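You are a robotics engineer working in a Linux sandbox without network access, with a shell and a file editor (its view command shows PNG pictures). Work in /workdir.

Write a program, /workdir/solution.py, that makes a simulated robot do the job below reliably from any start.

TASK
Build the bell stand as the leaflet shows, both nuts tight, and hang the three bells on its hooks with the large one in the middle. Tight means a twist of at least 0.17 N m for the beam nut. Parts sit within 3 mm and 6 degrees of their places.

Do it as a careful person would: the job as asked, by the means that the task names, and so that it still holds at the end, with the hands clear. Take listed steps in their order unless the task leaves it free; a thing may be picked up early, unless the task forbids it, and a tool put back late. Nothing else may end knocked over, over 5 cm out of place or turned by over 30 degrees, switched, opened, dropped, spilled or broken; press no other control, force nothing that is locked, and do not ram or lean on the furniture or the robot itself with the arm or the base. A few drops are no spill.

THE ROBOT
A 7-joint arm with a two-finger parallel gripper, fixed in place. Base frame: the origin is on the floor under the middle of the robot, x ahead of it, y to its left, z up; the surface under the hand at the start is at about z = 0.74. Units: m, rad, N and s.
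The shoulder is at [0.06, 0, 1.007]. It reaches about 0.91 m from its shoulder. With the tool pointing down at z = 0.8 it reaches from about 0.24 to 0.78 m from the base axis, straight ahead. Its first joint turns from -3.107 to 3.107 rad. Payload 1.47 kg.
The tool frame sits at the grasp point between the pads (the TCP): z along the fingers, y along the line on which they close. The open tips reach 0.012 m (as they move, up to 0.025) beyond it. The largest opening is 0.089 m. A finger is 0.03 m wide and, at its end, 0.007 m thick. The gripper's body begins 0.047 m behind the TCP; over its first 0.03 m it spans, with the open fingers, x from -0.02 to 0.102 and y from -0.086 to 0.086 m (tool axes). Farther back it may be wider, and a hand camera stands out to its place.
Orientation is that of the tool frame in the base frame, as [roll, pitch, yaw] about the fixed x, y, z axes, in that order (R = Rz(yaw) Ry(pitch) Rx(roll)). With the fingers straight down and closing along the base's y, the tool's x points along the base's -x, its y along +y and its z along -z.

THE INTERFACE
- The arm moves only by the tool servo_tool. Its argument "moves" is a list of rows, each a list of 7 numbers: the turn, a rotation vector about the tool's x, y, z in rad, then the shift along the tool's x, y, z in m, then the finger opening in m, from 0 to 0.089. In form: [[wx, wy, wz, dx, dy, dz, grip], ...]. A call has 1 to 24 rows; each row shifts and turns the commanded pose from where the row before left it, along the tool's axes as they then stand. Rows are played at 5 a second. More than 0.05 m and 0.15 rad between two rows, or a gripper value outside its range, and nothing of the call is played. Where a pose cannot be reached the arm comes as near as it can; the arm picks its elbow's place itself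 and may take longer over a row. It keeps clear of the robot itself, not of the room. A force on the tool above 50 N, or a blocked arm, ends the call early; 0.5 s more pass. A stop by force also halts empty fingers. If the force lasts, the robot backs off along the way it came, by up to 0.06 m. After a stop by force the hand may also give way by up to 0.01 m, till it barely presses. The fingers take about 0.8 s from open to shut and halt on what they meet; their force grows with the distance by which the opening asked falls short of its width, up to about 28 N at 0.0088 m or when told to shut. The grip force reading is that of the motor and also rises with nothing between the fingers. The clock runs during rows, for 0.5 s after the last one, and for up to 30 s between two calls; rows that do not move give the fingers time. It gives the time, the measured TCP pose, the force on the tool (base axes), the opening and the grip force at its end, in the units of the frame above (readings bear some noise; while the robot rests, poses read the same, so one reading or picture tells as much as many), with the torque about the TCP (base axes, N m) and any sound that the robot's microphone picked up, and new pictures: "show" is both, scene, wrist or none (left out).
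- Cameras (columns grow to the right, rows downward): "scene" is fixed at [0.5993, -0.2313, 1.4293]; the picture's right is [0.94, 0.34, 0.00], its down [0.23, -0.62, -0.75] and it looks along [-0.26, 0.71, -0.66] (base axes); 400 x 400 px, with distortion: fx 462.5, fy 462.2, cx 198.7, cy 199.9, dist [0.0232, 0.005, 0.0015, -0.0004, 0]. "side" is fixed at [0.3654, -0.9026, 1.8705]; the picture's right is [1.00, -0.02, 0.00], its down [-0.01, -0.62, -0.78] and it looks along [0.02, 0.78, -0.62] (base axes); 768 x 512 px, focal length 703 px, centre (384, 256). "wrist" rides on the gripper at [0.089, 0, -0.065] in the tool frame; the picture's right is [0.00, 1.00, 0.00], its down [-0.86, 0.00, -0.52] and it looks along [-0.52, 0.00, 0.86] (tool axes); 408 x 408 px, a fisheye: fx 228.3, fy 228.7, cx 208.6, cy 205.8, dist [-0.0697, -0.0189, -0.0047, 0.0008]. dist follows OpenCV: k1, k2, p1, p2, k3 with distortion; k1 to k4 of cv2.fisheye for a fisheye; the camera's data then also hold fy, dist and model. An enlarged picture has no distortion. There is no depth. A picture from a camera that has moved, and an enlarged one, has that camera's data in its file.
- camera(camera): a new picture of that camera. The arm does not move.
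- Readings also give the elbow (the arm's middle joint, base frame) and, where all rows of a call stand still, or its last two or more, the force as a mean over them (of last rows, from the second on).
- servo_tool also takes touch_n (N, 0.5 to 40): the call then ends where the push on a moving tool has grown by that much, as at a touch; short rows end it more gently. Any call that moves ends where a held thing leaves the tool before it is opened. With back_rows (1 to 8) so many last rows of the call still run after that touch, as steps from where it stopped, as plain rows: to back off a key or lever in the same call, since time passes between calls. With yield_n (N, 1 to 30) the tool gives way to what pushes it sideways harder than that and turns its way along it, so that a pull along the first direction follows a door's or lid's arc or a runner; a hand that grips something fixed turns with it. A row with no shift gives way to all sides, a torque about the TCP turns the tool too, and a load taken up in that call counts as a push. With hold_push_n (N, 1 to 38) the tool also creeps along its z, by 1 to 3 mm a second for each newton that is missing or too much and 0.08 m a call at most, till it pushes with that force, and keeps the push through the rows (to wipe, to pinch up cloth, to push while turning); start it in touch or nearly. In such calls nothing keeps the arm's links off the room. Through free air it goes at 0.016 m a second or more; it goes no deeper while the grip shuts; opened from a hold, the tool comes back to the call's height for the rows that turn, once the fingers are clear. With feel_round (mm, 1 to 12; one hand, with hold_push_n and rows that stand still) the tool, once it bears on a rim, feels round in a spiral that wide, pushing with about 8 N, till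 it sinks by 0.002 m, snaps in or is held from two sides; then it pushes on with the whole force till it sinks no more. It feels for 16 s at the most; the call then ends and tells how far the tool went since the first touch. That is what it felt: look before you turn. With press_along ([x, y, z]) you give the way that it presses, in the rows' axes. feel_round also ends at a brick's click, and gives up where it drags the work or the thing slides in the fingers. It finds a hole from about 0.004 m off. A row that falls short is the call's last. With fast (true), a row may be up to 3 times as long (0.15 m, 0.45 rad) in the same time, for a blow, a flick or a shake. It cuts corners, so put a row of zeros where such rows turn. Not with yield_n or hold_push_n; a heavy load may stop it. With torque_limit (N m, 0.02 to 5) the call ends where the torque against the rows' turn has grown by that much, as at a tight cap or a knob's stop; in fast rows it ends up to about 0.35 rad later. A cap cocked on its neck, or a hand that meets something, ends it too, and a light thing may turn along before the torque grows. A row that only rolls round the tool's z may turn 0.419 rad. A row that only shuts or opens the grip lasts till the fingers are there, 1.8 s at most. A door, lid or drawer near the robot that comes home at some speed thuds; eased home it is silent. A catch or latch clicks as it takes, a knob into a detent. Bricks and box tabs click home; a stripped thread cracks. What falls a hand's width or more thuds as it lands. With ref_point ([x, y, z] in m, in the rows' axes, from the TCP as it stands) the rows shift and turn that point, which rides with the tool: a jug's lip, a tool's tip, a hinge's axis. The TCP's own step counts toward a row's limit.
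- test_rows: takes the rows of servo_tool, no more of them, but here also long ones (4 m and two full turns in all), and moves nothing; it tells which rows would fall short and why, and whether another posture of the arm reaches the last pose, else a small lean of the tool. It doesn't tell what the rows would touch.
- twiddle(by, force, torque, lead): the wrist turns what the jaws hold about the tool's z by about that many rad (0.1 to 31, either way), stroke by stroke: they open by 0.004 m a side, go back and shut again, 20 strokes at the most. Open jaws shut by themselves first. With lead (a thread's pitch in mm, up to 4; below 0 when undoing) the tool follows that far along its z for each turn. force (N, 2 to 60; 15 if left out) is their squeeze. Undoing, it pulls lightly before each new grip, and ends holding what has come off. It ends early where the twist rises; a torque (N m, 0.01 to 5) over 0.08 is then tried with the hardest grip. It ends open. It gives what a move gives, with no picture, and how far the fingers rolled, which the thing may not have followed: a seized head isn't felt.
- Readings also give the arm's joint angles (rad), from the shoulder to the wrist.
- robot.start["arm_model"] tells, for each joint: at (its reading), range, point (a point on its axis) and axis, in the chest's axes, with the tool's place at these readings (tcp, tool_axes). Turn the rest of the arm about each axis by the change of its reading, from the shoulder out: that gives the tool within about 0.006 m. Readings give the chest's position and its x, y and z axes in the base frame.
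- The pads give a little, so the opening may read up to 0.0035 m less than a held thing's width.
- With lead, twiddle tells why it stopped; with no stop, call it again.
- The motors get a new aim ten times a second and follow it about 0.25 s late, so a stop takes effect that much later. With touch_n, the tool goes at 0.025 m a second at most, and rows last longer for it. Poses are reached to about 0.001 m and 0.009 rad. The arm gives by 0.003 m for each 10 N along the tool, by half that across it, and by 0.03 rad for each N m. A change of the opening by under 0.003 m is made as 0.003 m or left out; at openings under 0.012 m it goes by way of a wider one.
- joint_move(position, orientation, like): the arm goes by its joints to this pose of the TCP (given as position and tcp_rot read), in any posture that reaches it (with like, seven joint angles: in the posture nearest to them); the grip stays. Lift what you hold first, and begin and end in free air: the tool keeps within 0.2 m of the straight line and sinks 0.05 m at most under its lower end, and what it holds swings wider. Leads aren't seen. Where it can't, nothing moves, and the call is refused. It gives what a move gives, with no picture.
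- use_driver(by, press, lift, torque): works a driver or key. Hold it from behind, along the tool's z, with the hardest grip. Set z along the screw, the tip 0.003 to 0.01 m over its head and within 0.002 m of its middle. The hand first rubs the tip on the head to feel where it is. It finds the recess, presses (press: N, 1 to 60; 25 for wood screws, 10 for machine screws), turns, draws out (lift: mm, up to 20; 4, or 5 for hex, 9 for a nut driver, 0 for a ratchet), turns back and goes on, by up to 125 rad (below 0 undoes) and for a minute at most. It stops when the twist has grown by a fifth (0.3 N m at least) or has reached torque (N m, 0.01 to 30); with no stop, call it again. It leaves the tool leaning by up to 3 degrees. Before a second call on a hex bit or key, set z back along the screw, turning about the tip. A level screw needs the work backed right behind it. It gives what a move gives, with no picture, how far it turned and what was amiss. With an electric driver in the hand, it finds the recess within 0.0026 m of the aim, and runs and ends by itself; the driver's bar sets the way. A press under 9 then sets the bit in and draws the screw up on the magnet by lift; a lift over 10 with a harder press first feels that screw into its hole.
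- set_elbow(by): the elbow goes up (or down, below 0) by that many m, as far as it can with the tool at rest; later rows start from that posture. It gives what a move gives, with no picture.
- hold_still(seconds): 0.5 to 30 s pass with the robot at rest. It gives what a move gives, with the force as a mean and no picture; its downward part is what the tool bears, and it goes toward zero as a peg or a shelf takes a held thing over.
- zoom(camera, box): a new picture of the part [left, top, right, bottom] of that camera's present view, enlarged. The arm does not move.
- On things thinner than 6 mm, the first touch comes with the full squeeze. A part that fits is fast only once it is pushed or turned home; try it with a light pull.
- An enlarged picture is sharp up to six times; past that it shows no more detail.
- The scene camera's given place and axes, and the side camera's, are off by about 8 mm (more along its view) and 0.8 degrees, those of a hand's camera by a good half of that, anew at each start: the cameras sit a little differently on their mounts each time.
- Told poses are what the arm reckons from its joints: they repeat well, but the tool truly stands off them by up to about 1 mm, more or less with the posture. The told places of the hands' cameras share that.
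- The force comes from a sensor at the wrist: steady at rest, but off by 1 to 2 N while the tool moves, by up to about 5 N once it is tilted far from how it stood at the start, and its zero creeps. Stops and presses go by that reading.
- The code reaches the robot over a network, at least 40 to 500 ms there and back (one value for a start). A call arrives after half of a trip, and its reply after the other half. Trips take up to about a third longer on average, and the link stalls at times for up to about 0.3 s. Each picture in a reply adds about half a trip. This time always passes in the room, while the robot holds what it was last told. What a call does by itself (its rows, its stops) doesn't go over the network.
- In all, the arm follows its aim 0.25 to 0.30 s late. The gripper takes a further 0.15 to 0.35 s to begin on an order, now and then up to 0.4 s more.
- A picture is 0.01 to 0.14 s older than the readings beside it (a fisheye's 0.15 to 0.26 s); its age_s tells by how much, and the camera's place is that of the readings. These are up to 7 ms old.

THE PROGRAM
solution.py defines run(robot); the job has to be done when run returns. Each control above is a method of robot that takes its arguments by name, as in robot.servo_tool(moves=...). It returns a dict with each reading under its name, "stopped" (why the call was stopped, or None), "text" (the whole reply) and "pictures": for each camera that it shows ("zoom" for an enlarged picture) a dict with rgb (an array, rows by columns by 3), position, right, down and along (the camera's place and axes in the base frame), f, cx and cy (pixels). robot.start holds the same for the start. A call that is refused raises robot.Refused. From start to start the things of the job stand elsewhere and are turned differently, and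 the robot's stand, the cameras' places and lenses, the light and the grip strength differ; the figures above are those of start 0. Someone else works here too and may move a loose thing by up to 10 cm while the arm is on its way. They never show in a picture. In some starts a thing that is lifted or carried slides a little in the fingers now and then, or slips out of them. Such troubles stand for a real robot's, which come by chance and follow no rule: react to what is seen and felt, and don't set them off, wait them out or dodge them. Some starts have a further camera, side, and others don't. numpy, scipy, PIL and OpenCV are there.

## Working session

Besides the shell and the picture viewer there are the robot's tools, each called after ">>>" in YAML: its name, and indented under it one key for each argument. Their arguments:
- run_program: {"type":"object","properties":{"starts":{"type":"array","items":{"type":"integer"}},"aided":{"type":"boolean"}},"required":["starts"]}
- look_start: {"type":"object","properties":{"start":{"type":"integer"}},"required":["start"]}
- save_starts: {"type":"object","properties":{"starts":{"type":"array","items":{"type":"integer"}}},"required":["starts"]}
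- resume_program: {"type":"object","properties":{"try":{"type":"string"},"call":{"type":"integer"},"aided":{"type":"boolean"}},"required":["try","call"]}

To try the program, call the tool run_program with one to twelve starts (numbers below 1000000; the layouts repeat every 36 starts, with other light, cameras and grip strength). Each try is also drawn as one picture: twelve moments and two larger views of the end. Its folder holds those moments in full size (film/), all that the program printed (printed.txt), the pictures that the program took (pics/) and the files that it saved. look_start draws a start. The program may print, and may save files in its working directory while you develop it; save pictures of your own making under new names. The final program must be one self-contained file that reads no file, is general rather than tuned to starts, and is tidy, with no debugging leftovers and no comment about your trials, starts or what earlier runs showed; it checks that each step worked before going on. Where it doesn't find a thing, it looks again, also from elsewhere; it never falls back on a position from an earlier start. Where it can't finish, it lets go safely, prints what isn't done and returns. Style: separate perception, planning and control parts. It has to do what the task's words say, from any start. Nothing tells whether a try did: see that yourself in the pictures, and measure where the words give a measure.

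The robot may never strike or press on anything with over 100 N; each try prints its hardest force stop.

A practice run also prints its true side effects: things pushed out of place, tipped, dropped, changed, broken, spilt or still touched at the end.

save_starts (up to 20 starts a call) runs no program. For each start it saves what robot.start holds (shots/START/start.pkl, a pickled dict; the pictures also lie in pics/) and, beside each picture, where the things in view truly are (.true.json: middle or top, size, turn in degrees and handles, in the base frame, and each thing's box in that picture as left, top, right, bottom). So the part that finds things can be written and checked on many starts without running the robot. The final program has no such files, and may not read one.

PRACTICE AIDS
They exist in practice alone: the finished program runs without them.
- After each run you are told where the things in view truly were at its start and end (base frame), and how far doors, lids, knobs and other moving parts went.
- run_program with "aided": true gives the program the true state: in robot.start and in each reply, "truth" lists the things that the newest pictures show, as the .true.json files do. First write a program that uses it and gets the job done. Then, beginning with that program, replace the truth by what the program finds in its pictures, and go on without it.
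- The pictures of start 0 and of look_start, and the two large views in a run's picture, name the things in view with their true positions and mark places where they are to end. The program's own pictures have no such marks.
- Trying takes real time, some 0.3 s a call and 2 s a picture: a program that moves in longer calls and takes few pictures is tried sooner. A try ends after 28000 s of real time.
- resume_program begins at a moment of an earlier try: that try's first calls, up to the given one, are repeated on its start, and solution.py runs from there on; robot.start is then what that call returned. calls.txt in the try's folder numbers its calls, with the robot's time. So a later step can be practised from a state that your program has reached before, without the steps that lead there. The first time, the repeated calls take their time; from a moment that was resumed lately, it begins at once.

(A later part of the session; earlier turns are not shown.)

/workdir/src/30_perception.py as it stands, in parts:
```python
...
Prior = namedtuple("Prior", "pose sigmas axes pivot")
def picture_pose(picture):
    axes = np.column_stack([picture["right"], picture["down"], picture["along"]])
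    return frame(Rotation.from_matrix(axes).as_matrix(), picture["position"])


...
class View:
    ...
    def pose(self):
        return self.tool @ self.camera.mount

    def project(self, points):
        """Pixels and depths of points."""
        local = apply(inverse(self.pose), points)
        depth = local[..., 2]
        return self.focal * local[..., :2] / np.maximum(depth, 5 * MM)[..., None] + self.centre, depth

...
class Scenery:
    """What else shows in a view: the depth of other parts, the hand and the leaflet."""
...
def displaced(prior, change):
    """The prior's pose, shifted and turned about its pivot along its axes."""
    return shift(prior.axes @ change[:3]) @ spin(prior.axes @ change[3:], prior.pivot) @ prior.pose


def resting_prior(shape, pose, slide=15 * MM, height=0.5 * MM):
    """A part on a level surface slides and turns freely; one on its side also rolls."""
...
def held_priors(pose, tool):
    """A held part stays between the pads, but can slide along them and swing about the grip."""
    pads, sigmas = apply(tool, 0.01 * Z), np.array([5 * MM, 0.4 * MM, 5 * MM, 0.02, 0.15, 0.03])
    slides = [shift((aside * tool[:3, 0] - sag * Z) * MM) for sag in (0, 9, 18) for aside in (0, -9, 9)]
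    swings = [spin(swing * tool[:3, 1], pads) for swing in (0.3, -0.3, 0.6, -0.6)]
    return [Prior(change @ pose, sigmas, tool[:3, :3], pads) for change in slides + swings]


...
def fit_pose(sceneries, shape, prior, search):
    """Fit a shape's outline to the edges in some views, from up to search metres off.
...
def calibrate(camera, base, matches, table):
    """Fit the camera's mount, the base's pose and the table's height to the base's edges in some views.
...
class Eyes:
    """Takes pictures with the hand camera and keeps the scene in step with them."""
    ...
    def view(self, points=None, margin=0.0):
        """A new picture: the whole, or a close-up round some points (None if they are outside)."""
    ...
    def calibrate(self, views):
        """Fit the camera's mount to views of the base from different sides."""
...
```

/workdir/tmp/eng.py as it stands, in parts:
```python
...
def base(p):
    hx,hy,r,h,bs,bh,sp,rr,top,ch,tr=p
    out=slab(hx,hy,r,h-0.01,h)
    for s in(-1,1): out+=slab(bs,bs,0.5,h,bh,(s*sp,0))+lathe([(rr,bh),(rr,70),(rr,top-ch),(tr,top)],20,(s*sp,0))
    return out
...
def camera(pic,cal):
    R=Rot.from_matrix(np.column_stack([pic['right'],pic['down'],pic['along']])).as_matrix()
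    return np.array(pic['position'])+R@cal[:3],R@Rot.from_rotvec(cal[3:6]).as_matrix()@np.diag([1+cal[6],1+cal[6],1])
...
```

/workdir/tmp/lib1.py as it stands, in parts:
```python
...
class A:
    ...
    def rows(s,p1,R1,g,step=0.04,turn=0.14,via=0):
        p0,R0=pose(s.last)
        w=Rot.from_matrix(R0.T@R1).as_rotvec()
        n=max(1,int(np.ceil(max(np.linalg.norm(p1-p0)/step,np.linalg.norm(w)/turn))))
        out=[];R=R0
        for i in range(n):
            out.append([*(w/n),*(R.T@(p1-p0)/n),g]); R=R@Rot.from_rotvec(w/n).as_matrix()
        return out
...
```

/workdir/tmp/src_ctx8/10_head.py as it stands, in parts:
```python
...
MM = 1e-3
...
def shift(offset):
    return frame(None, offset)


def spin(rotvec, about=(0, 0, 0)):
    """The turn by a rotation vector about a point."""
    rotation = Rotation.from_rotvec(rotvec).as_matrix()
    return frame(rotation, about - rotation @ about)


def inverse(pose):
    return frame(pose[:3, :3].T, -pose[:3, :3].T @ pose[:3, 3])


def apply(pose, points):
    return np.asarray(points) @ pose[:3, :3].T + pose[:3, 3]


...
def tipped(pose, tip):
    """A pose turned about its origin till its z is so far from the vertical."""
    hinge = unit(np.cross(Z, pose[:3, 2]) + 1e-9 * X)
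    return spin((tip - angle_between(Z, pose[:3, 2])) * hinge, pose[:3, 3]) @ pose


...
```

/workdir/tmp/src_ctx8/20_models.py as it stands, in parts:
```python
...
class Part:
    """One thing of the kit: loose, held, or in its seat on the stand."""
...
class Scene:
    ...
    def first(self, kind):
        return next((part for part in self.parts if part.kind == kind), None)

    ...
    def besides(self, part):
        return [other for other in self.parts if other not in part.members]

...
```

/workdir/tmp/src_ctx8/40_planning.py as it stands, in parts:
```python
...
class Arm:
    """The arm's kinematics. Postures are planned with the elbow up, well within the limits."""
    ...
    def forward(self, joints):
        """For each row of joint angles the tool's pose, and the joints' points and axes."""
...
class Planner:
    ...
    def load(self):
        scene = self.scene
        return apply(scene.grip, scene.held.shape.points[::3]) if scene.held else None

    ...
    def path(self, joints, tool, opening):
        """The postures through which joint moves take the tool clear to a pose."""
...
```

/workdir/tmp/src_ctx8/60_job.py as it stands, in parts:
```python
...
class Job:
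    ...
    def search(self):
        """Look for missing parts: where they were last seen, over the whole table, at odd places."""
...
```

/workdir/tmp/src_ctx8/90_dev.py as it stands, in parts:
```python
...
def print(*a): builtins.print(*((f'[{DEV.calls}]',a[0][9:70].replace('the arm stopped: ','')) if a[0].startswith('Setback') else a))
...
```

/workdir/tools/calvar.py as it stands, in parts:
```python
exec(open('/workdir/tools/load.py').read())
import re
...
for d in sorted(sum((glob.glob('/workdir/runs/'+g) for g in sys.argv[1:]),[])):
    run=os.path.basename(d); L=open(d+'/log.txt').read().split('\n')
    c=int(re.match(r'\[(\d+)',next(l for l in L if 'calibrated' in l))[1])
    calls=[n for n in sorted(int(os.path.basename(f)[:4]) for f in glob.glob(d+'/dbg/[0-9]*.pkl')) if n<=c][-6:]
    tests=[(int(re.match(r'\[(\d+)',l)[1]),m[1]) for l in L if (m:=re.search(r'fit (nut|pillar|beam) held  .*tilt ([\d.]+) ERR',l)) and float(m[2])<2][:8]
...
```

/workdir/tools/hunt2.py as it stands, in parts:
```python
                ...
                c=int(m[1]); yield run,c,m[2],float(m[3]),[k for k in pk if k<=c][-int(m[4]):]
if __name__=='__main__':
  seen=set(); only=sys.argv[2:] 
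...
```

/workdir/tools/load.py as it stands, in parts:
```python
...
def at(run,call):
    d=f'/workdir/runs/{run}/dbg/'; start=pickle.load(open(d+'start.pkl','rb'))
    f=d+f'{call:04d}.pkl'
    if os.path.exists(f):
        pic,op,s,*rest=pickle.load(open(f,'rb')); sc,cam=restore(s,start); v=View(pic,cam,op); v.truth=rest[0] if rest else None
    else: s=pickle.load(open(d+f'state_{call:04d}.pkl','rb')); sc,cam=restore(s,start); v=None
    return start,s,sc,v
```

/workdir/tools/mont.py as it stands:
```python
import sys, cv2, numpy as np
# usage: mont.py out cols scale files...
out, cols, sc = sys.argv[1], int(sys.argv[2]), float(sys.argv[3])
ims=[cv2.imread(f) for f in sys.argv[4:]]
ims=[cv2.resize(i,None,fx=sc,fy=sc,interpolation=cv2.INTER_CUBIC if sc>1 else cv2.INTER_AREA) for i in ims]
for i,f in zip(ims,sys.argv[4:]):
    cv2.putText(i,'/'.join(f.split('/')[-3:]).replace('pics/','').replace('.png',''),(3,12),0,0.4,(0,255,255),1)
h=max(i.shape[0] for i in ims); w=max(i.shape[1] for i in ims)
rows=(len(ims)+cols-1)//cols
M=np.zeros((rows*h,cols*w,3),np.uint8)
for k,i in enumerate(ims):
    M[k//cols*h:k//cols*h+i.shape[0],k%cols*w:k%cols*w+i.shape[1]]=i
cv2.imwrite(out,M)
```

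```bash
cd /workdir; export OPENBLAS_NUM_THREADS=1; cat > tmp/t4.py <<'EOF'
exec(open('/workdir/tools/load.py').read())
import re
def data(run):
    d='/workdir/runs/'+run; L=open(d+'/log.txt').read().split('\n')
    c=int(re.match(r'\[(\d+)',next(l for l in L if 'calibrated' in l))[1])
    calls=[n for n in sorted(int(os.path.basename(f)[:4]) for f in glob.glob(d+'/dbg/[0-9]*.pkl')) if n<=c][-6:]
    loaded=[at(run,n) for n in calls]; start,_,sc,v0=loaded[0]; cam=v0.camera; views=[x[3] for x in loaded]
    for v,x in zip(views,loaded): v.camera=cam; v.joints=x[1]['joints']; v.position=x[1]['position']
    eyes=Eyes.__new__(Eyes); eyes.scene,eyes.camera=sc,cam; b=sc.first('base'); eyes.calibrate(views)
    ms=[fit_pose([Scenery(v,sc,[])],b.shape,Prior(b.pose,np.repeat([5*MM,0.03],3),np.eye(3),b.centre),3*MM)[1][0] for v in views]
    return start,sc,cam,b,views,ms
def solve(start,cam,b,ms,sway=0,focal=0,joint=0,tab=2*MM):
    arm=Arm(start); pose0=shift((.74-b.pose[2,3])*Z)@tipped(b.pose,0); n=len(ms)
    sig=np.concatenate([np.repeat([6*MM,.01],3),[.03,.03,tab,.002,.002,.3],[focal+1e-9],[joint+1e-9]*7]+[np.repeat([.4*MM,.0015],3)*(sway+1e-6)]*n)
    def f(x,parts=False):
        v=x*sig; rows=[x]; pose=shift(v[6:9])@spin(v[9:12],pose0[:3,3])@pose0
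        for m,sw in zip(ms,v[20:].reshape(-1,6)):
            q=m.view.joints; T=arm.forward(np.array([q,q+v[13:20]]))[0]
            tool=shift(sw[:3])@spin(sw[3:],m.view.tool[:3,3])@T[1]@inverse(T[0])@m.view.tool
            loc=apply(inverse(tool@cam.told_mount@shift(v[:3])@spin(v[3:6]))@pose,m.points); px=m.view.focal*(1+v[12])*loc[:,:2]/loc[:,2:]+m.view.centre
            miss=((px-m.pixels)*m.normals).sum(1)*loc[:,2]/m.view.focal; w=m.weights/(1+m.offsets**2)
            rows.append(miss/(.15*MM)*np.sqrt(6*w/max(w.sum(),20)))
        return [round(float(r@r),1) for r in rows] if parts else np.concatenate(rows)
    r=least_squares(f,np.zeros(len(sig)),method='lm'); v=r.x*sig
    return v,round(2*r.cost,1),f(r.x,True),apply(shift(v[6:9])@pose0,[0,0,0])
if __name__=='__main__':
  for run in sys.argv[1:]:
    start,sc,cam,b,views,ms=data(run); print(run,[t['centre'] for t in views[0].truth if 'base' in t['name']])
    print([((v.tool[:3,3]-v.position)*1e3).round(1).tolist() for v in views])
    for k in (dict(),dict(sway=1),dict(focal=.01),dict(joint=.003),dict(joint=.003,sway=.3),dict(joint=.003,tab=.1*MM)):
        v,c,p,o=solve(start,cam,b,ms,**k); print(k,c,p,(v[:6]*1e3).round(1),o.round(4),'f',round(v[12]*1e3,1),(v[13:20]*1e3).round(1))
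EOF
python3 tmp/t4.py 026_start37 025_start25 026_start36 | cut -c1-260
```

```text
026_start37 [[0.445, 0.173, 0.813]]
[[0.5, 0.4, -0.2], [0.0, -0.1, 0.3], [0.4, 0.1, 0.0], [0.7, 0.4, -0.1], [-0.2, 0.7, -0.2], [0.2, 0.1, 0.2]]
{} 2523.5 [22.8, 126.7, 112.1, 501.9, 272.5, 743.1, 744.4] [  3.   -3.   -1.1 -18.3 -15.1   4.6] [0.4422 0.1731 0.7418] f -0.0 [-0. -0. -0. -0. -0. -0. -0.]
{'sway': 1} 222.3 [101.6, 12.6, 24.5, 20.4, 21.6, 22.1, 19.5] [  1.4  -0.3  -1.9 -12.5  -7.4 -11.3] [0.4426 0.1727 0.7428] f -0.0 [-0. -0. -0. -0.  0.  0.  0.]
{'focal': 0.01} 2516.5 [23.3, 114.6, 118.9, 499.3, 252.0, 776.4, 732.1] [  3.   -3.3   0.7 -19.3 -15.    4.4] [0.4422 0.173  0.7418] f -6.2 [ 0. -0. -0. -0.  0. -0.  0.]
{'joint': 0.003} 141.7 [13.5, 13.7, 31.2, 15.4, 20.9, 26.1, 20.9] [  2.   -1.4   1.  -10.9  -8.1  -9.6] [0.4456 0.1727 0.74  ] f 0.0 [ 0.   0.7  4.2 -2.  -7.3 -4.4 -0.4]
{'joint': 0.003, 'sway': 0.3} 135.4 [16.1, 13.0, 28.2, 14.9, 19.5, 24.3, 19.4] [  1.9  -1.4   0.8 -11.1  -8.   -9.8] [0.4454 0.1725 0.74  ] f 0.0 [ 0.   0.2  3.8 -1.  -7.1 -4.8 -0.3]
{'joint': 0.003, 'tab': 0.0001} 141.7 [13.5, 13.7, 31.1, 15.4, 21.0, 26.1, 20.9] [  2.   -1.4   1.  -10.9  -8.1  -9.6] [0.4456 0.1727 0.74  ] f -0.0 [ 0.   0.7  4.2 -2.  -7.3 -4.4 -0.4]
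025_start25 [[0.514, 0.325, 0.813]]
[[0.3, 0.2, -0.2], [0.3, 0.0, -0.4], [0.0, 0.2, -0.1], [0.1, 0.3, 0.3], [0.4, 0.2, -0.3], [-0.1, -0.0, -0.4]]
{} 758.0 [18.2, 37.7, 161.8, 283.4, 61.6, 144.2, 51.2] [  4.2  -5.3 -12.1  -3.  -21.4  15.8] [0.5141 0.3262 0.7393] f -0.0 [ 0.  0.  0. -0. -0. -0.  0.]
{'sway': 1} 118.4 [29.6, 4.5, 15.6, 20.6, 13.3, 14.7, 20.1] [  2.5  -4.8 -12.7  -2.5 -15.2   8.1] [0.5142 0.326  0.74  ] f 0.0 [ 0. -0. -0.  0. -0. -0.  0.]
{'focal': 0.01} 752.9 [17.5, 44.6, 144.5, 276.8, 64.8, 153.8, 50.9] [  4.2  -5.6 -10.4  -4.  -21.6  16.1] [0.5141 0.3262 0.7394] f -5.7 [-0. -0.  0. -0.  0. -0. -0.]
{'joint': 0.003} 132.4 [15.0, 5.6, 19.1, 29.4, 16.8, 23.7, 22.8] [  2.3  -4.6 -13.2  -2.8 -12.9   4.2] [0.5154 0.3223 0.739 ] f 0.0 [ 0.   2.9 -3.9 -0.6 -4.   1.1  1.4]
{'joint': 0.003, 'sway': 0.3} 110.7 [19.2, 4.8, 16.6, 21.7, 13.3, 15.6, 19.5] [  2.4  -4.6 -13.1  -2.8 -13.4   5.9] [0.5151 0.3232 0.7393] f 0.0 [ 0.   2.2 -2.1 -0.9 -4.2  1.2  1.2]
{'joint': 0.003, 'tab': 0.0001} 134.7 [13.2, 5.8, 20.6, 30.7, 17.0, 23.9, 23.5] [  2.3  -4.5 -13.3  -2.7 -12.9   4.1] [0.5155 0.3223 0.74  ] f -0.0 [ 0.   0.9 -4.  -0.5 -4.   1.8  1.3]
026_start36 [[0.398, 0.352, 0.813]]
[[-0.0, -0.5, 0.0], [-0.9, -0.0, -0.1], [-1.0, -0.1, -0.3], [-0.2, 0.1, -0.3], [-0.1, -0.6, 0.4], [-0.2, -0.8, 0.0]]
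{} 97.2 [2.2, 15.3, 18.5, 21.0, 13.0, 9.9, 17.4] [-3.   1.1 -6.7 -4.5 -2.3 -4. ] [0.3964 0.3519 0.7401] f -0.0 [ 0.  0. -0.  0. -0. -0.  0.]
{'sway': 1} 76.7 [4.2, 12.2, 14.7, 13.6, 10.7, 9.1, 12.1] [-3.1  0.9 -6.9 -5.1 -1.8 -5.2] [0.3964 0.3519 0.7402] f 0.0 [-0.  0.  0. -0. -0.  0.  0.]
{'focal': 0.01} 97.0 [2.3, 15.1, 18.5, 20.7, 12.8, 10.1, 17.5] [-3.   1.1 -7.  -4.4 -2.3 -4. ] [0.3964 0.3519 0.7401] f 1.0 [ 0.  0. -0.  0. -0. -0.  0.]
{'joint': 0.003} 81.1 [2.6, 14.4, 16.1, 13.9, 12.1, 9.5, 12.4] [-3.1  1.  -6.7 -4.7 -1.9 -5.3] [0.3968 0.3515 0.7398] f 0.0 [ 0.   0.3 -1.6  0.3  0.6 -0.4 -0.4]
{'joint': 0.003, 'sway': 0.3} 78.6 [3.7, 12.7, 15.6, 13.8, 11.2, 9.3, 12.3] [-3.1  0.9 -6.8 -4.9 -1.8 -5.5] [0.3968 0.3515 0.7399] f 0.0 [ 0.   0.2 -1.6  0.3  0.6 -0.4 -0.4]
{'joint': 0.003, 'tab': 0.0001} 81.1 [2.5, 14.3, 16.2, 14.0, 12.1, 9.5, 12.4] [-3.1  1.  -6.7 -4.8 -1.9 -5.3] [0.3967 0.3516 0.74  ] f 0.0 [ 0.   0.1 -1.5  0.2  0.6 -0.2 -0.4]
```

```bash
cd /workdir; export OPENBLAS_NUM_THREADS=1; cat > tools/calvar.py <<'EOF'
exec(open('/workdir/tools/load.py').read())
import re
class G: arm=None; off=np.zeros(7)
def amend(q,off):
    T=G.arm.forward(np.array([q,q+off]))[0]; return inverse(T[0])@T[1]
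def make(sj,tcp,sway):
    def calibrate(camera, base, matches, table):
        prior = resting_prior(base.shape, shift((table - base.bottom) * Z) @ base.pose, 0.03, 0.3 * MM)
        sigmas = np.concatenate([np.repeat([6 * MM, 0.01], 3), [2 * MM], prior.sigmas,[1e-9]+[sj]*5+[1e-9],*[np.repeat([0.4 * MM, 0.0015], 3)*sway] * len(matches)*bool(sway)])
        def settle(values):
            camera.error = values[:6]; G.off=values[13:20]
            base.pose = shift(values[6] * Z) @ displaced(prior, values[7:13])
            return table + values[6]
        def misses(scaled):
            values, rows = scaled * sigmas, [scaled]
            settle(values)
            for match, sw in zip(matches, values[20:].reshape(-1, 6) if sway else np.zeros((6,6))):
                A=amend(match.view.joints,G.off); match.view.tool=match.view.told@A; rows.append(A[:3,3]/tcp)
                pose = shift(sw[:3]) @ spin(sw[3:], match.view.tool[:3, 3]) @ base.pose
                pixels, depth = match.view.project(apply(pose, match.points))
                miss = ((pixels - match.pixels) * match.normals).sum(1) * depth / match.view.focal
                weights = match.weights / (1 + match.offsets ** 2)
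                rows.append(miss / (0.15 * MM) * np.sqrt(6 * weights / max(weights.sum(), 20)))
            return np.concatenate(rows)
        x=least_squares(misses, np.zeros(len(sigmas)), method="lm").x; misses(x)
        return settle(x * sigmas)
    return calibrate
VARS={'now':make(1e-9,1,1),'j':make(.004,1.5*MM,0),'js':make(.004,1.5*MM,.3)}
res={}
for d in sorted(sum((glob.glob('/workdir/runs/'+g) for g in sys.argv[1:]),[])):
    run=os.path.basename(d); L=open(d+'/log.txt').read().split('\n')
    c=int(re.match(r'\[(\d+)',next(l for l in L if 'calibrated' in l))[1])
    calls=[n for n in sorted(int(os.path.basename(f)[:4]) for f in glob.glob(d+'/dbg/[0-9]*.pkl')) if n<=c][-6:]
    tests=[(int(re.match(r'\[(\d+)',l)[1]),m[1]) for l in L if (m:=re.search(r'fit (nut|pillar|beam) held  .*tilt ([\d.]+) ERR',l)) and float(m[2])<2][:8]
    rests=[(int(re.match(r'\[(\d+)',l)[1]),m[1],np.array(eval(m[2]))) for l in L if (m:=re.search(r'fit (pillar|small bell|large bell)   .*(\[[-\d., ]+\]) yaw .*tilt 0\.\d ERR',l))]
    rests=[r for r in rests if r[2][2]<.8][:6]
    far=[(int(re.match(r'\[(\d+)',l)[1]),m[1],np.array(eval(m[2]))) for l in L if (m:=re.search(r"identify .*\('(pillar|small bell|large bell)', '(\[[-\d., ]+\]) yaw",l))][:5]
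    def get(n):
        x=at(run,n); x[3].joints=x[1]['joints']; x[3].told=x[3].tool; return x
    tv=[(get(n),k) for n,k in tests]; rv=[[(get(n),k,p) for n,k,p in g] for g in (rests,far)]; line=run[-2:]
    for name,calibrate in VARS.items():
        loaded=[get(n) for n in calls]; start,_,sc,v0=loaded[0]; cam=v0.camera; cam.error=np.zeros(6); G.arm=Arm(start)
        views=[x[3] for x in loaded]
        for v in views: v.camera=cam
        eyes=Eyes.__new__(Eyes); eyes.scene,eyes.camera=sc,cam; eyes.calibrate(views)
        for use in ([0] if name=='now' else [0,1] if name=='j' else [1]):
            errs=[]
            for (st,s_,sc2,v),k in tv:
                v.tool=v.told@amend(v.joints,G.off*use)
                v.camera=cam; p=sc2.held; p.pose=v.tool@sc2.grip; sc2.table=sc.table
                pose,m=fit_pose([Scenery(v,sc2,sc2.besides(p))],p.shape,held_priors(p.pose,v.tool)[0],4*MM)
                cc=apply(pose,p.shape.centre); t=min((t['centre'] for t in v.truth),key=lambda t:np.linalg.norm(t-cc)); errs.append((cc-t)*1e3)
            e=np.array(errs); z=np.median(e[:,2])-(sc.table-.74)*1e3; xy=np.median(np.linalg.norm(e[:,:2],axis=1)); more=[]
            for g in rv:
                errs=[]
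                for (st,s_,sc2,v),k,c0 in g:
                    v.tool=v.told@amend(v.joints,G.off*use)
                    v.camera=cam; sc2.table=sc.table; p=Part(k,shift([*c0[:2],sc.table]))
                    pose,m=fit_pose([Scenery(v,sc2,[])],p.shape,resting_prior(p.shape,p.pose),8*MM)
                    cc=apply(pose,p.shape.centre); t=min((t['centre'] for t in v.truth),key=lambda t:np.linalg.norm(t-cc)); errs.append(np.linalg.norm((cc-t)[:2])*1e3)
                more.append(np.median(errs))
            res.setdefault(name+str(use),[]).append(((sc.table-.74)*1e3,z,xy,*more))
            line+=f' | {name}{use} t{(sc.table-.74)*1e3:+.1f} z{z:+.1f} xy{xy:.1f} r{more[0]:.1f} f{more[1]:.1f}'
    print(line,(G.off[1:6]*1e3).round(),flush=True)
for k,r in res.items(): r=np.array(r); print(k,'table %.2f sd %.2f z mean %.2f sd %.2f xy %.2f rest %.2f far %.2f'%(r[:,0].mean(),r[:,0].std(),r[:,1].mean(),r[:,1].std(),*r[:,2:].mean(0)))
EOF
(timeout 570 python3 tools/calvar.py '026_start3*' '026_start4[0-3]' > tmp/o1.txt 2>&1 &  timeout 570 python3 tools/calvar.py '026_start4[4-7]' '025_start2*' '025_start1[45]' 025_start8 > tmp/o2.txt 2>&1; wait); cat tmp/o1.txt tmp/o2.txt
```

```text
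36 | now0 t+0.2 z-0.2 xy1.5 r1.2 f0.8 | j0 t-0.1 z+0.0 xy1.4 r1.3 f1.0 | j1 t-0.1 z-0.2 xy1.1 r0.8 f0.6 | js1 t+0.0 z-0.2 xy1.1 r0.8 f0.7 [ 0. -1. -0.  1. -0.]
37 | now0 t+3.0 z-1.4 xy2.1 r2.1 f5.6 | j0 t-0.1 z-1.0 xy3.8 r2.5 f4.3 | j1 t-0.1 z-0.2 xy1.7 r1.2 f1.5 | js1 t-0.0 z-0.2 xy1.9 r1.3 f1.2 [-0.  4. -0. -7. -5.]
38 | now0 t-0.7 z-0.1 xy0.8 r0.5 f0.8 | j0 t-1.2 z+0.7 xy0.8 r0.7 f1.0 | j1 t-1.2 z-0.0 xy1.1 r1.1 f1.5 | js1 t-1.0 z-0.1 xy1.2 r1.2 f1.5 [-0. -0.  1.  1.  0.]
39 | now0 t-0.5 z+0.1 xy0.6 r0.5 f0.4 | j0 t-0.7 z-0.1 xy0.6 r0.4 f0.4 | j1 t-0.7 z+0.2 xy0.4 r0.5 f0.5 | js1 t-0.8 z+0.1 xy0.4 r0.5 f0.5 [-0.  0. -0.  0. -0.]
40 | now0 t-0.4 z-0.2 xy0.9 r0.6 f0.4 | j0 t-0.8 z-0.2 xy0.9 r0.6 f0.6 | j1 t-0.8 z-0.1 xy0.6 r0.5 f0.9 | js1 t-0.7 z-0.1 xy0.6 r0.5 f0.6 [ 1.  0. -1. -0.  0.]
41 | now0 t-0.7 z+0.5 xy0.9 r1.1 f2.8 | j0 t-1.0 z+0.8 xy0.8 r0.9 f3.2 | j1 t-1.0 z+0.6 xy0.7 r0.3 f1.7 | js1 t-0.9 z+0.5 xy0.8 r0.5 f1.6 [-0.  1.  1. -1.  1.]
42 | now0 t-0.5 z-0.8 xy0.9 r0.8 f1.6 | j0 t-0.2 z-0.6 xy0.9 r0.8 f1.2 | j1 t-0.2 z-0.8 xy0.8 r0.5 f1.1 | js1 t-0.3 z-0.7 xy0.8 r0.5 f0.9 [0. 0. 0. 1. 2.]
43 | now0 t-0.1 z-0.0 xy0.7 r0.8 f1.2 | j0 t-0.5 z+0.3 xy0.8 r0.8 f1.0 | j1 t-0.5 z+0.1 xy0.8 r0.8 f1.1 | js1 t-0.4 z+0.0 xy0.6 r0.6 f0.9 [-0.  1.  1. -0.  0.]
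now0 table 0.04 sd 1.17 z mean -0.27 sd 0.52 xy 1.05 rest 0.95 far 1.72
j0 table -0.57 sd 0.41 z mean -0.02 sd 0.56 xy 1.25 rest 0.99 far 1.58
j1 table -0.57 sd 0.41 z mean -0.05 sd 0.37 xy 0.89 rest 0.73 far 1.11
js1 table -0.51 sd 0.35 z mean -0.08 sd 0.33 xy 0.92 rest 0.72 far 0.96
14 | now0 t-0.4 z+0.3 xy0.6 r0.6 f1.7 | j0 t-0.7 z+0.5 xy0.7 r0.6 f1.9 | j1 t-0.7 z+0.3 xy0.7 r0.7 f1.0 | js1 t-0.6 z+0.4 xy0.7 r0.7 f1.0 [-0.  1.  0. -0.  0.]
15 | now0 t-0.9 z+0.3 xy0.5 r0.8 f1.6 | j0 t-0.9 z-0.0 xy0.6 r0.7 f1.5 | j1 t-0.9 z+0.4 xy0.8 r1.1 f2.3 | js1 t-0.8 z+0.4 xy0.7 r1.0 f1.9 [ 0. -1. -1.  0. -0.]
25 | now0 t-0.1 z-0.3 xy0.6 r0.9 f1.7 | j0 t-0.4 z+0.8 xy0.4 r0.7 f1.1 | j1 t-0.4 z-0.1 xy1.8 r1.7 f2.5 | js1 t-0.3 z-0.1 xy0.9 r0.6 f1.7 [ 2. -0. -1. -5.  2.]
t8 | now0 t-0.1 z-1.3 xy0.5 r0.6 f1.8 | j0 t-0.5 z-1.0 xy0.6 r0.6 f2.2 | j1 t-0.5 z-1.2 xy0.5 r0.6 f2.0 | js1 t-0.3 z-1.2 xy0.5 r0.5 f1.6 [ 1.  0. -1. -0.  1.]
44 | now0 t-0.8 z-0.3 xy0.8 r1.0 f1.9 | j0 t-1.0 z+0.2 xy0.9 r1.0 f1.8 | j1 t-1.0 z-0.2 xy1.0 r1.0 f1.0 | js1 t-0.8 z-0.3 xy0.9 r1.0 f1.2 [ 1.  0. -1. -1.  1.]
45 | now0 t-0.4 z-0.4 xy0.9 r0.9 f1.1 | j0 t-0.6 z-0.6 xy1.1 r0.9 f1.0 | j1 t-0.6 z-0.2 xy0.5 r0.5 f0.9 | js1 t-0.6 z-0.3 xy0.7 r0.7 f1.1 [-1. -1.  0.  0. -1.]
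46 | now0 t-0.5 z-0.1 xy0.7 r1.3 f1.8 | j0 t-1.9 z+1.2 xy0.8 r1.3 f1.3 | j1 t-1.9 z-0.1 xy0.9 r0.6 f0.7 | js1 t-1.2 z+0.0 xy0.8 r0.7 f0.7 [-0.  0.  2.  2. -1.]
47 | now0 t-0.4 z+0.1 xy1.0 r0.9 f0.9 | j0 t-1.0 z+0.6 xy0.9 r0.9 f0.9 | j1 t-1.0 z+0.1 xy0.8 r0.7 f0.6 | js1 t-0.8 z+0.2 xy0.8 r0.7 f0.4 [ 1.  0. -0.  0. -1.]
now0 table -0.43 sd 0.27 z mean -0.22 sd 0.47 xy 0.70 rest 0.87 far 1.55
j0 table -0.88 sd 0.43 z mean 0.20 sd 0.67 xy 0.74 rest 0.84 far 1.47
j1 table -0.88 sd 0.43 z mean -0.14 sd 0.46 xy 0.88 rest 0.86 far 1.39
js1 table -0.69 sd 0.29 z mean -0.12 sd 0.49 xy 0.74 rest 0.73 far 1.19
```

```bash
cd /workdir; ls runs/026_start38/ runs/026_start38/film | head -30; ls shots/2/pics shots/14/pics; python3 tools/mont.py tmp/a.png 2 0.9 $(ls shots/2/pics/*side.png shots/14/pics/*side.png shots/0/pics/*side.png shots/5/pics/*side.png 2>/dev/null | head -2); grep -h -o "q \[1\.[789][0-9]*, [-0-9.]*" runs/02[4-6]_*/log.txt | sort | uniq -c | sort -k3 | tail -40 | awk '{printf "%s%s ",$3,$4}'
```

```text
runs/026_start38/:
calls.txt
dbg
film
film.png
log.txt
pics
printed.txt
solution.py

runs/026_start38/film:
00_0s.png
01_26s.png
02_55s.png
03_84s.png
04_113s.png
05_148s.png
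06_189s.png
07_238s.png
08_359s.png
09_532s.png
10_737s.png
11_916s.png
shots/14/pics:
000_scene.json
000_scene.png
000_scene.true.json
000_side.json
000_side.png
000_side.true.json
000_wrist.json
000_wrist.png
000_wrist.true.json

shots/2/pics:
000_scene.json
000_scene.png
000_scene.true.json
000_side.json
000_side.png
000_side.true.json
000_wrist.json
000_wrist.png
000_wrist.true.json
[1.87,0.08 [1.87,0.53 [1.87,0.89 [1.87,0.93 [1.87,0.94 [1.88,0.42 [1.88,0.48 [1.88,0.52 [1.88,0.88 [1.88,0.89 [1.88,0.9 [1.88,0.92 [1.88,0.98 [1.88,0.99 [1.89,0.42 [1.89,0.48 [1.89,0.83 [1.89,0.84 [1.89,0.94 [1.89,1.0 [1.89,1.03 [1.9,0.42 [1.9,0.44 [1.9,0.56 [1.9,0.66 [1.9,0.84 [1.9,0.93 [1.9,1.02 [1.9,1.06 [1.9,1.07 [1.9,1.1 [1.9,1.11 [1.91,0.99 [1.91,1.04 [1.92,0.99 [1.94,0.51 [1.95,0.5 [1.96,0.32 [1.96,0.49 [1.98,0.57 
```

View /workdir/tmp/a.png

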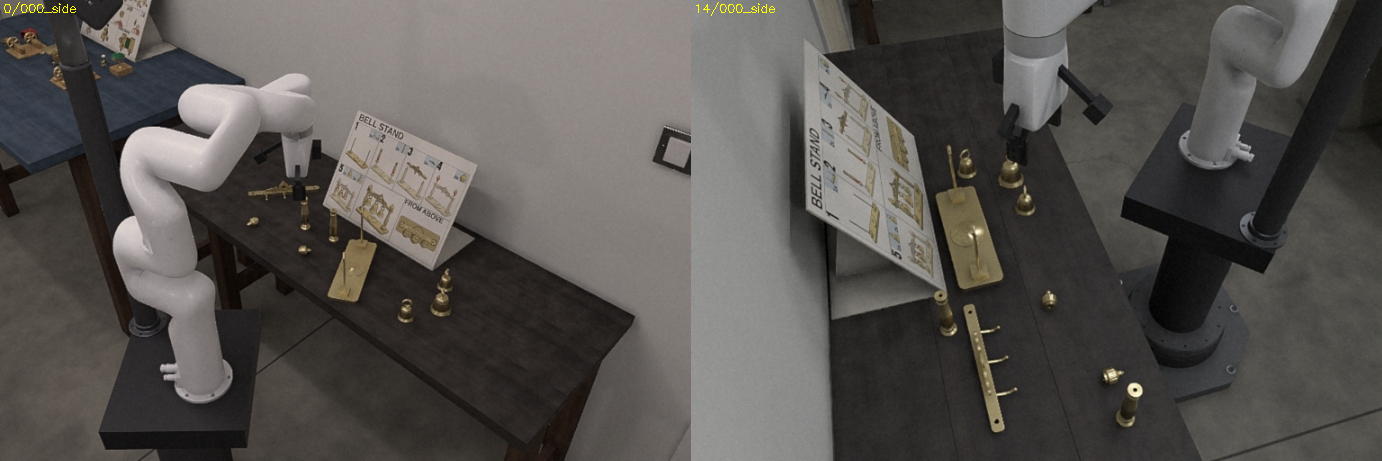

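```bash
cd /workdir; python3 - <<'EOF'
import glob,re,numpy as np
rows=[]
for f in glob.glob('runs/02[2-6]_*/log.txt'):
    for l in open(f):
        m=re.search(r'joint_move .* q (\[[^\]]*\])',l)
        if m:
            q=eval(m[1])
            if q[0]>1.7: rows.append(q[:3])
r=np.array(rows)
for a in np.arange(1.7,2.0,.05):
    print(f'q1 {a:.2f}',end=' ')
    for b in np.arange(.2,1.5,.2):
        k=(r[:,0]>=a)&(r[:,0]<a+.05)&(r[:,1]>=b)&(r[:,1]<b+.2)
        print(f'| q2 {b:.1f} n{k.sum():2d} {r[k,2].min() if k.any() else 0:+.2f}',end=' ')
    print()
import json
az=[]
for s in range(26):
    for f in glob.glob(f'shots/{s}/pics/*.true.json'):
        t=json.load(open(f)); t=t if isinstance(t,list) else list(t.values())[0]
        for x in t:
            c=x.get('centre')
            if c and any(k in x['name'] for k in ('nut','pillar','beam','bell')) and c[2]<.8: az.append((round(np.arctan2(c[1],c[0]-.06),2),round(np.hypot(c[1],c[0]-.06),2),s,x['name']))
print(sorted(set(az))[-8:])
EOF
```

```text
q1 1.70 | q2 0.2 n 7 -0.03 | q2 0.4 n 6 -0.03 | q2 0.6 n 6 -0.00 | q2 0.8 n 6 -0.04 | q2 1.0 n 1 -0.02 | q2 1.2 n 0 +0.00 | q2 1.4 n 0 +0.00 
q1 1.75 | q2 0.2 n 3 -0.04 | q2 0.4 n 3 -0.25 | q2 0.6 n 6 -0.06 | q2 0.8 n 3 -0.06 | q2 1.0 n 0 +0.00 | q2 1.2 n 1 -0.02 | q2 1.4 n 0 +0.00 
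q1 1.80 | q2 0.2 n 4 +0.01 | q2 0.4 n 2 -0.01 | q2 0.6 n 1 +0.01 | q2 0.8 n 4 -0.01 | q2 1.0 n 0 +0.00 | q2 1.2 n 0 +0.00 | q2 1.4 n 0 +0.00 
q1 1.85 | q2 0.2 n 3 -0.21 | q2 0.4 n 6 -0.41 | q2 0.6 n 2 -0.02 | q2 0.8 n 0 +0.00 | q2 1.0 n 1 -0.09 | q2 1.2 n 0 +0.00 | q2 1.4 n 0 +0.00 
q1 1.90 | q2 0.2 n 1 -0.04 | q2 0.4 n 0 +0.00 | q2 0.6 n 0 +0.00 | q2 0.8 n 0 +0.00 | q2 1.0 n 0 +0.00 | q2 1.2 n 0 +0.00 | q2 1.4 n 0 +0.00 
q1 1.95 | q2 0.2 n 0 +0.00 | q2 0.4 n 0 +0.00 | q2 0.6 n 0 +0.00 | q2 0.8 n 0 +0.00 | q2 1.0 n 0 +0.00 | q2 1.2 n 0 +0.00 | q2 1.4 n 0 +0.00 
q1 2.00 | q2 0.2 n 0 +0.00 | q2 0.4 n 1 -0.92 | q2 0.6 n 0 +0.00 | q2 0.8 n 0 +0.00 | q2 1.0 n 0 +0.00 | q2 1.2 n 0 +0.00 | q2 1.4 n 0 +0.00 Traceback (most recent call last):
  File "<stdin>", line 21, in <module>
TypeError: 'float' object is not iterable
```

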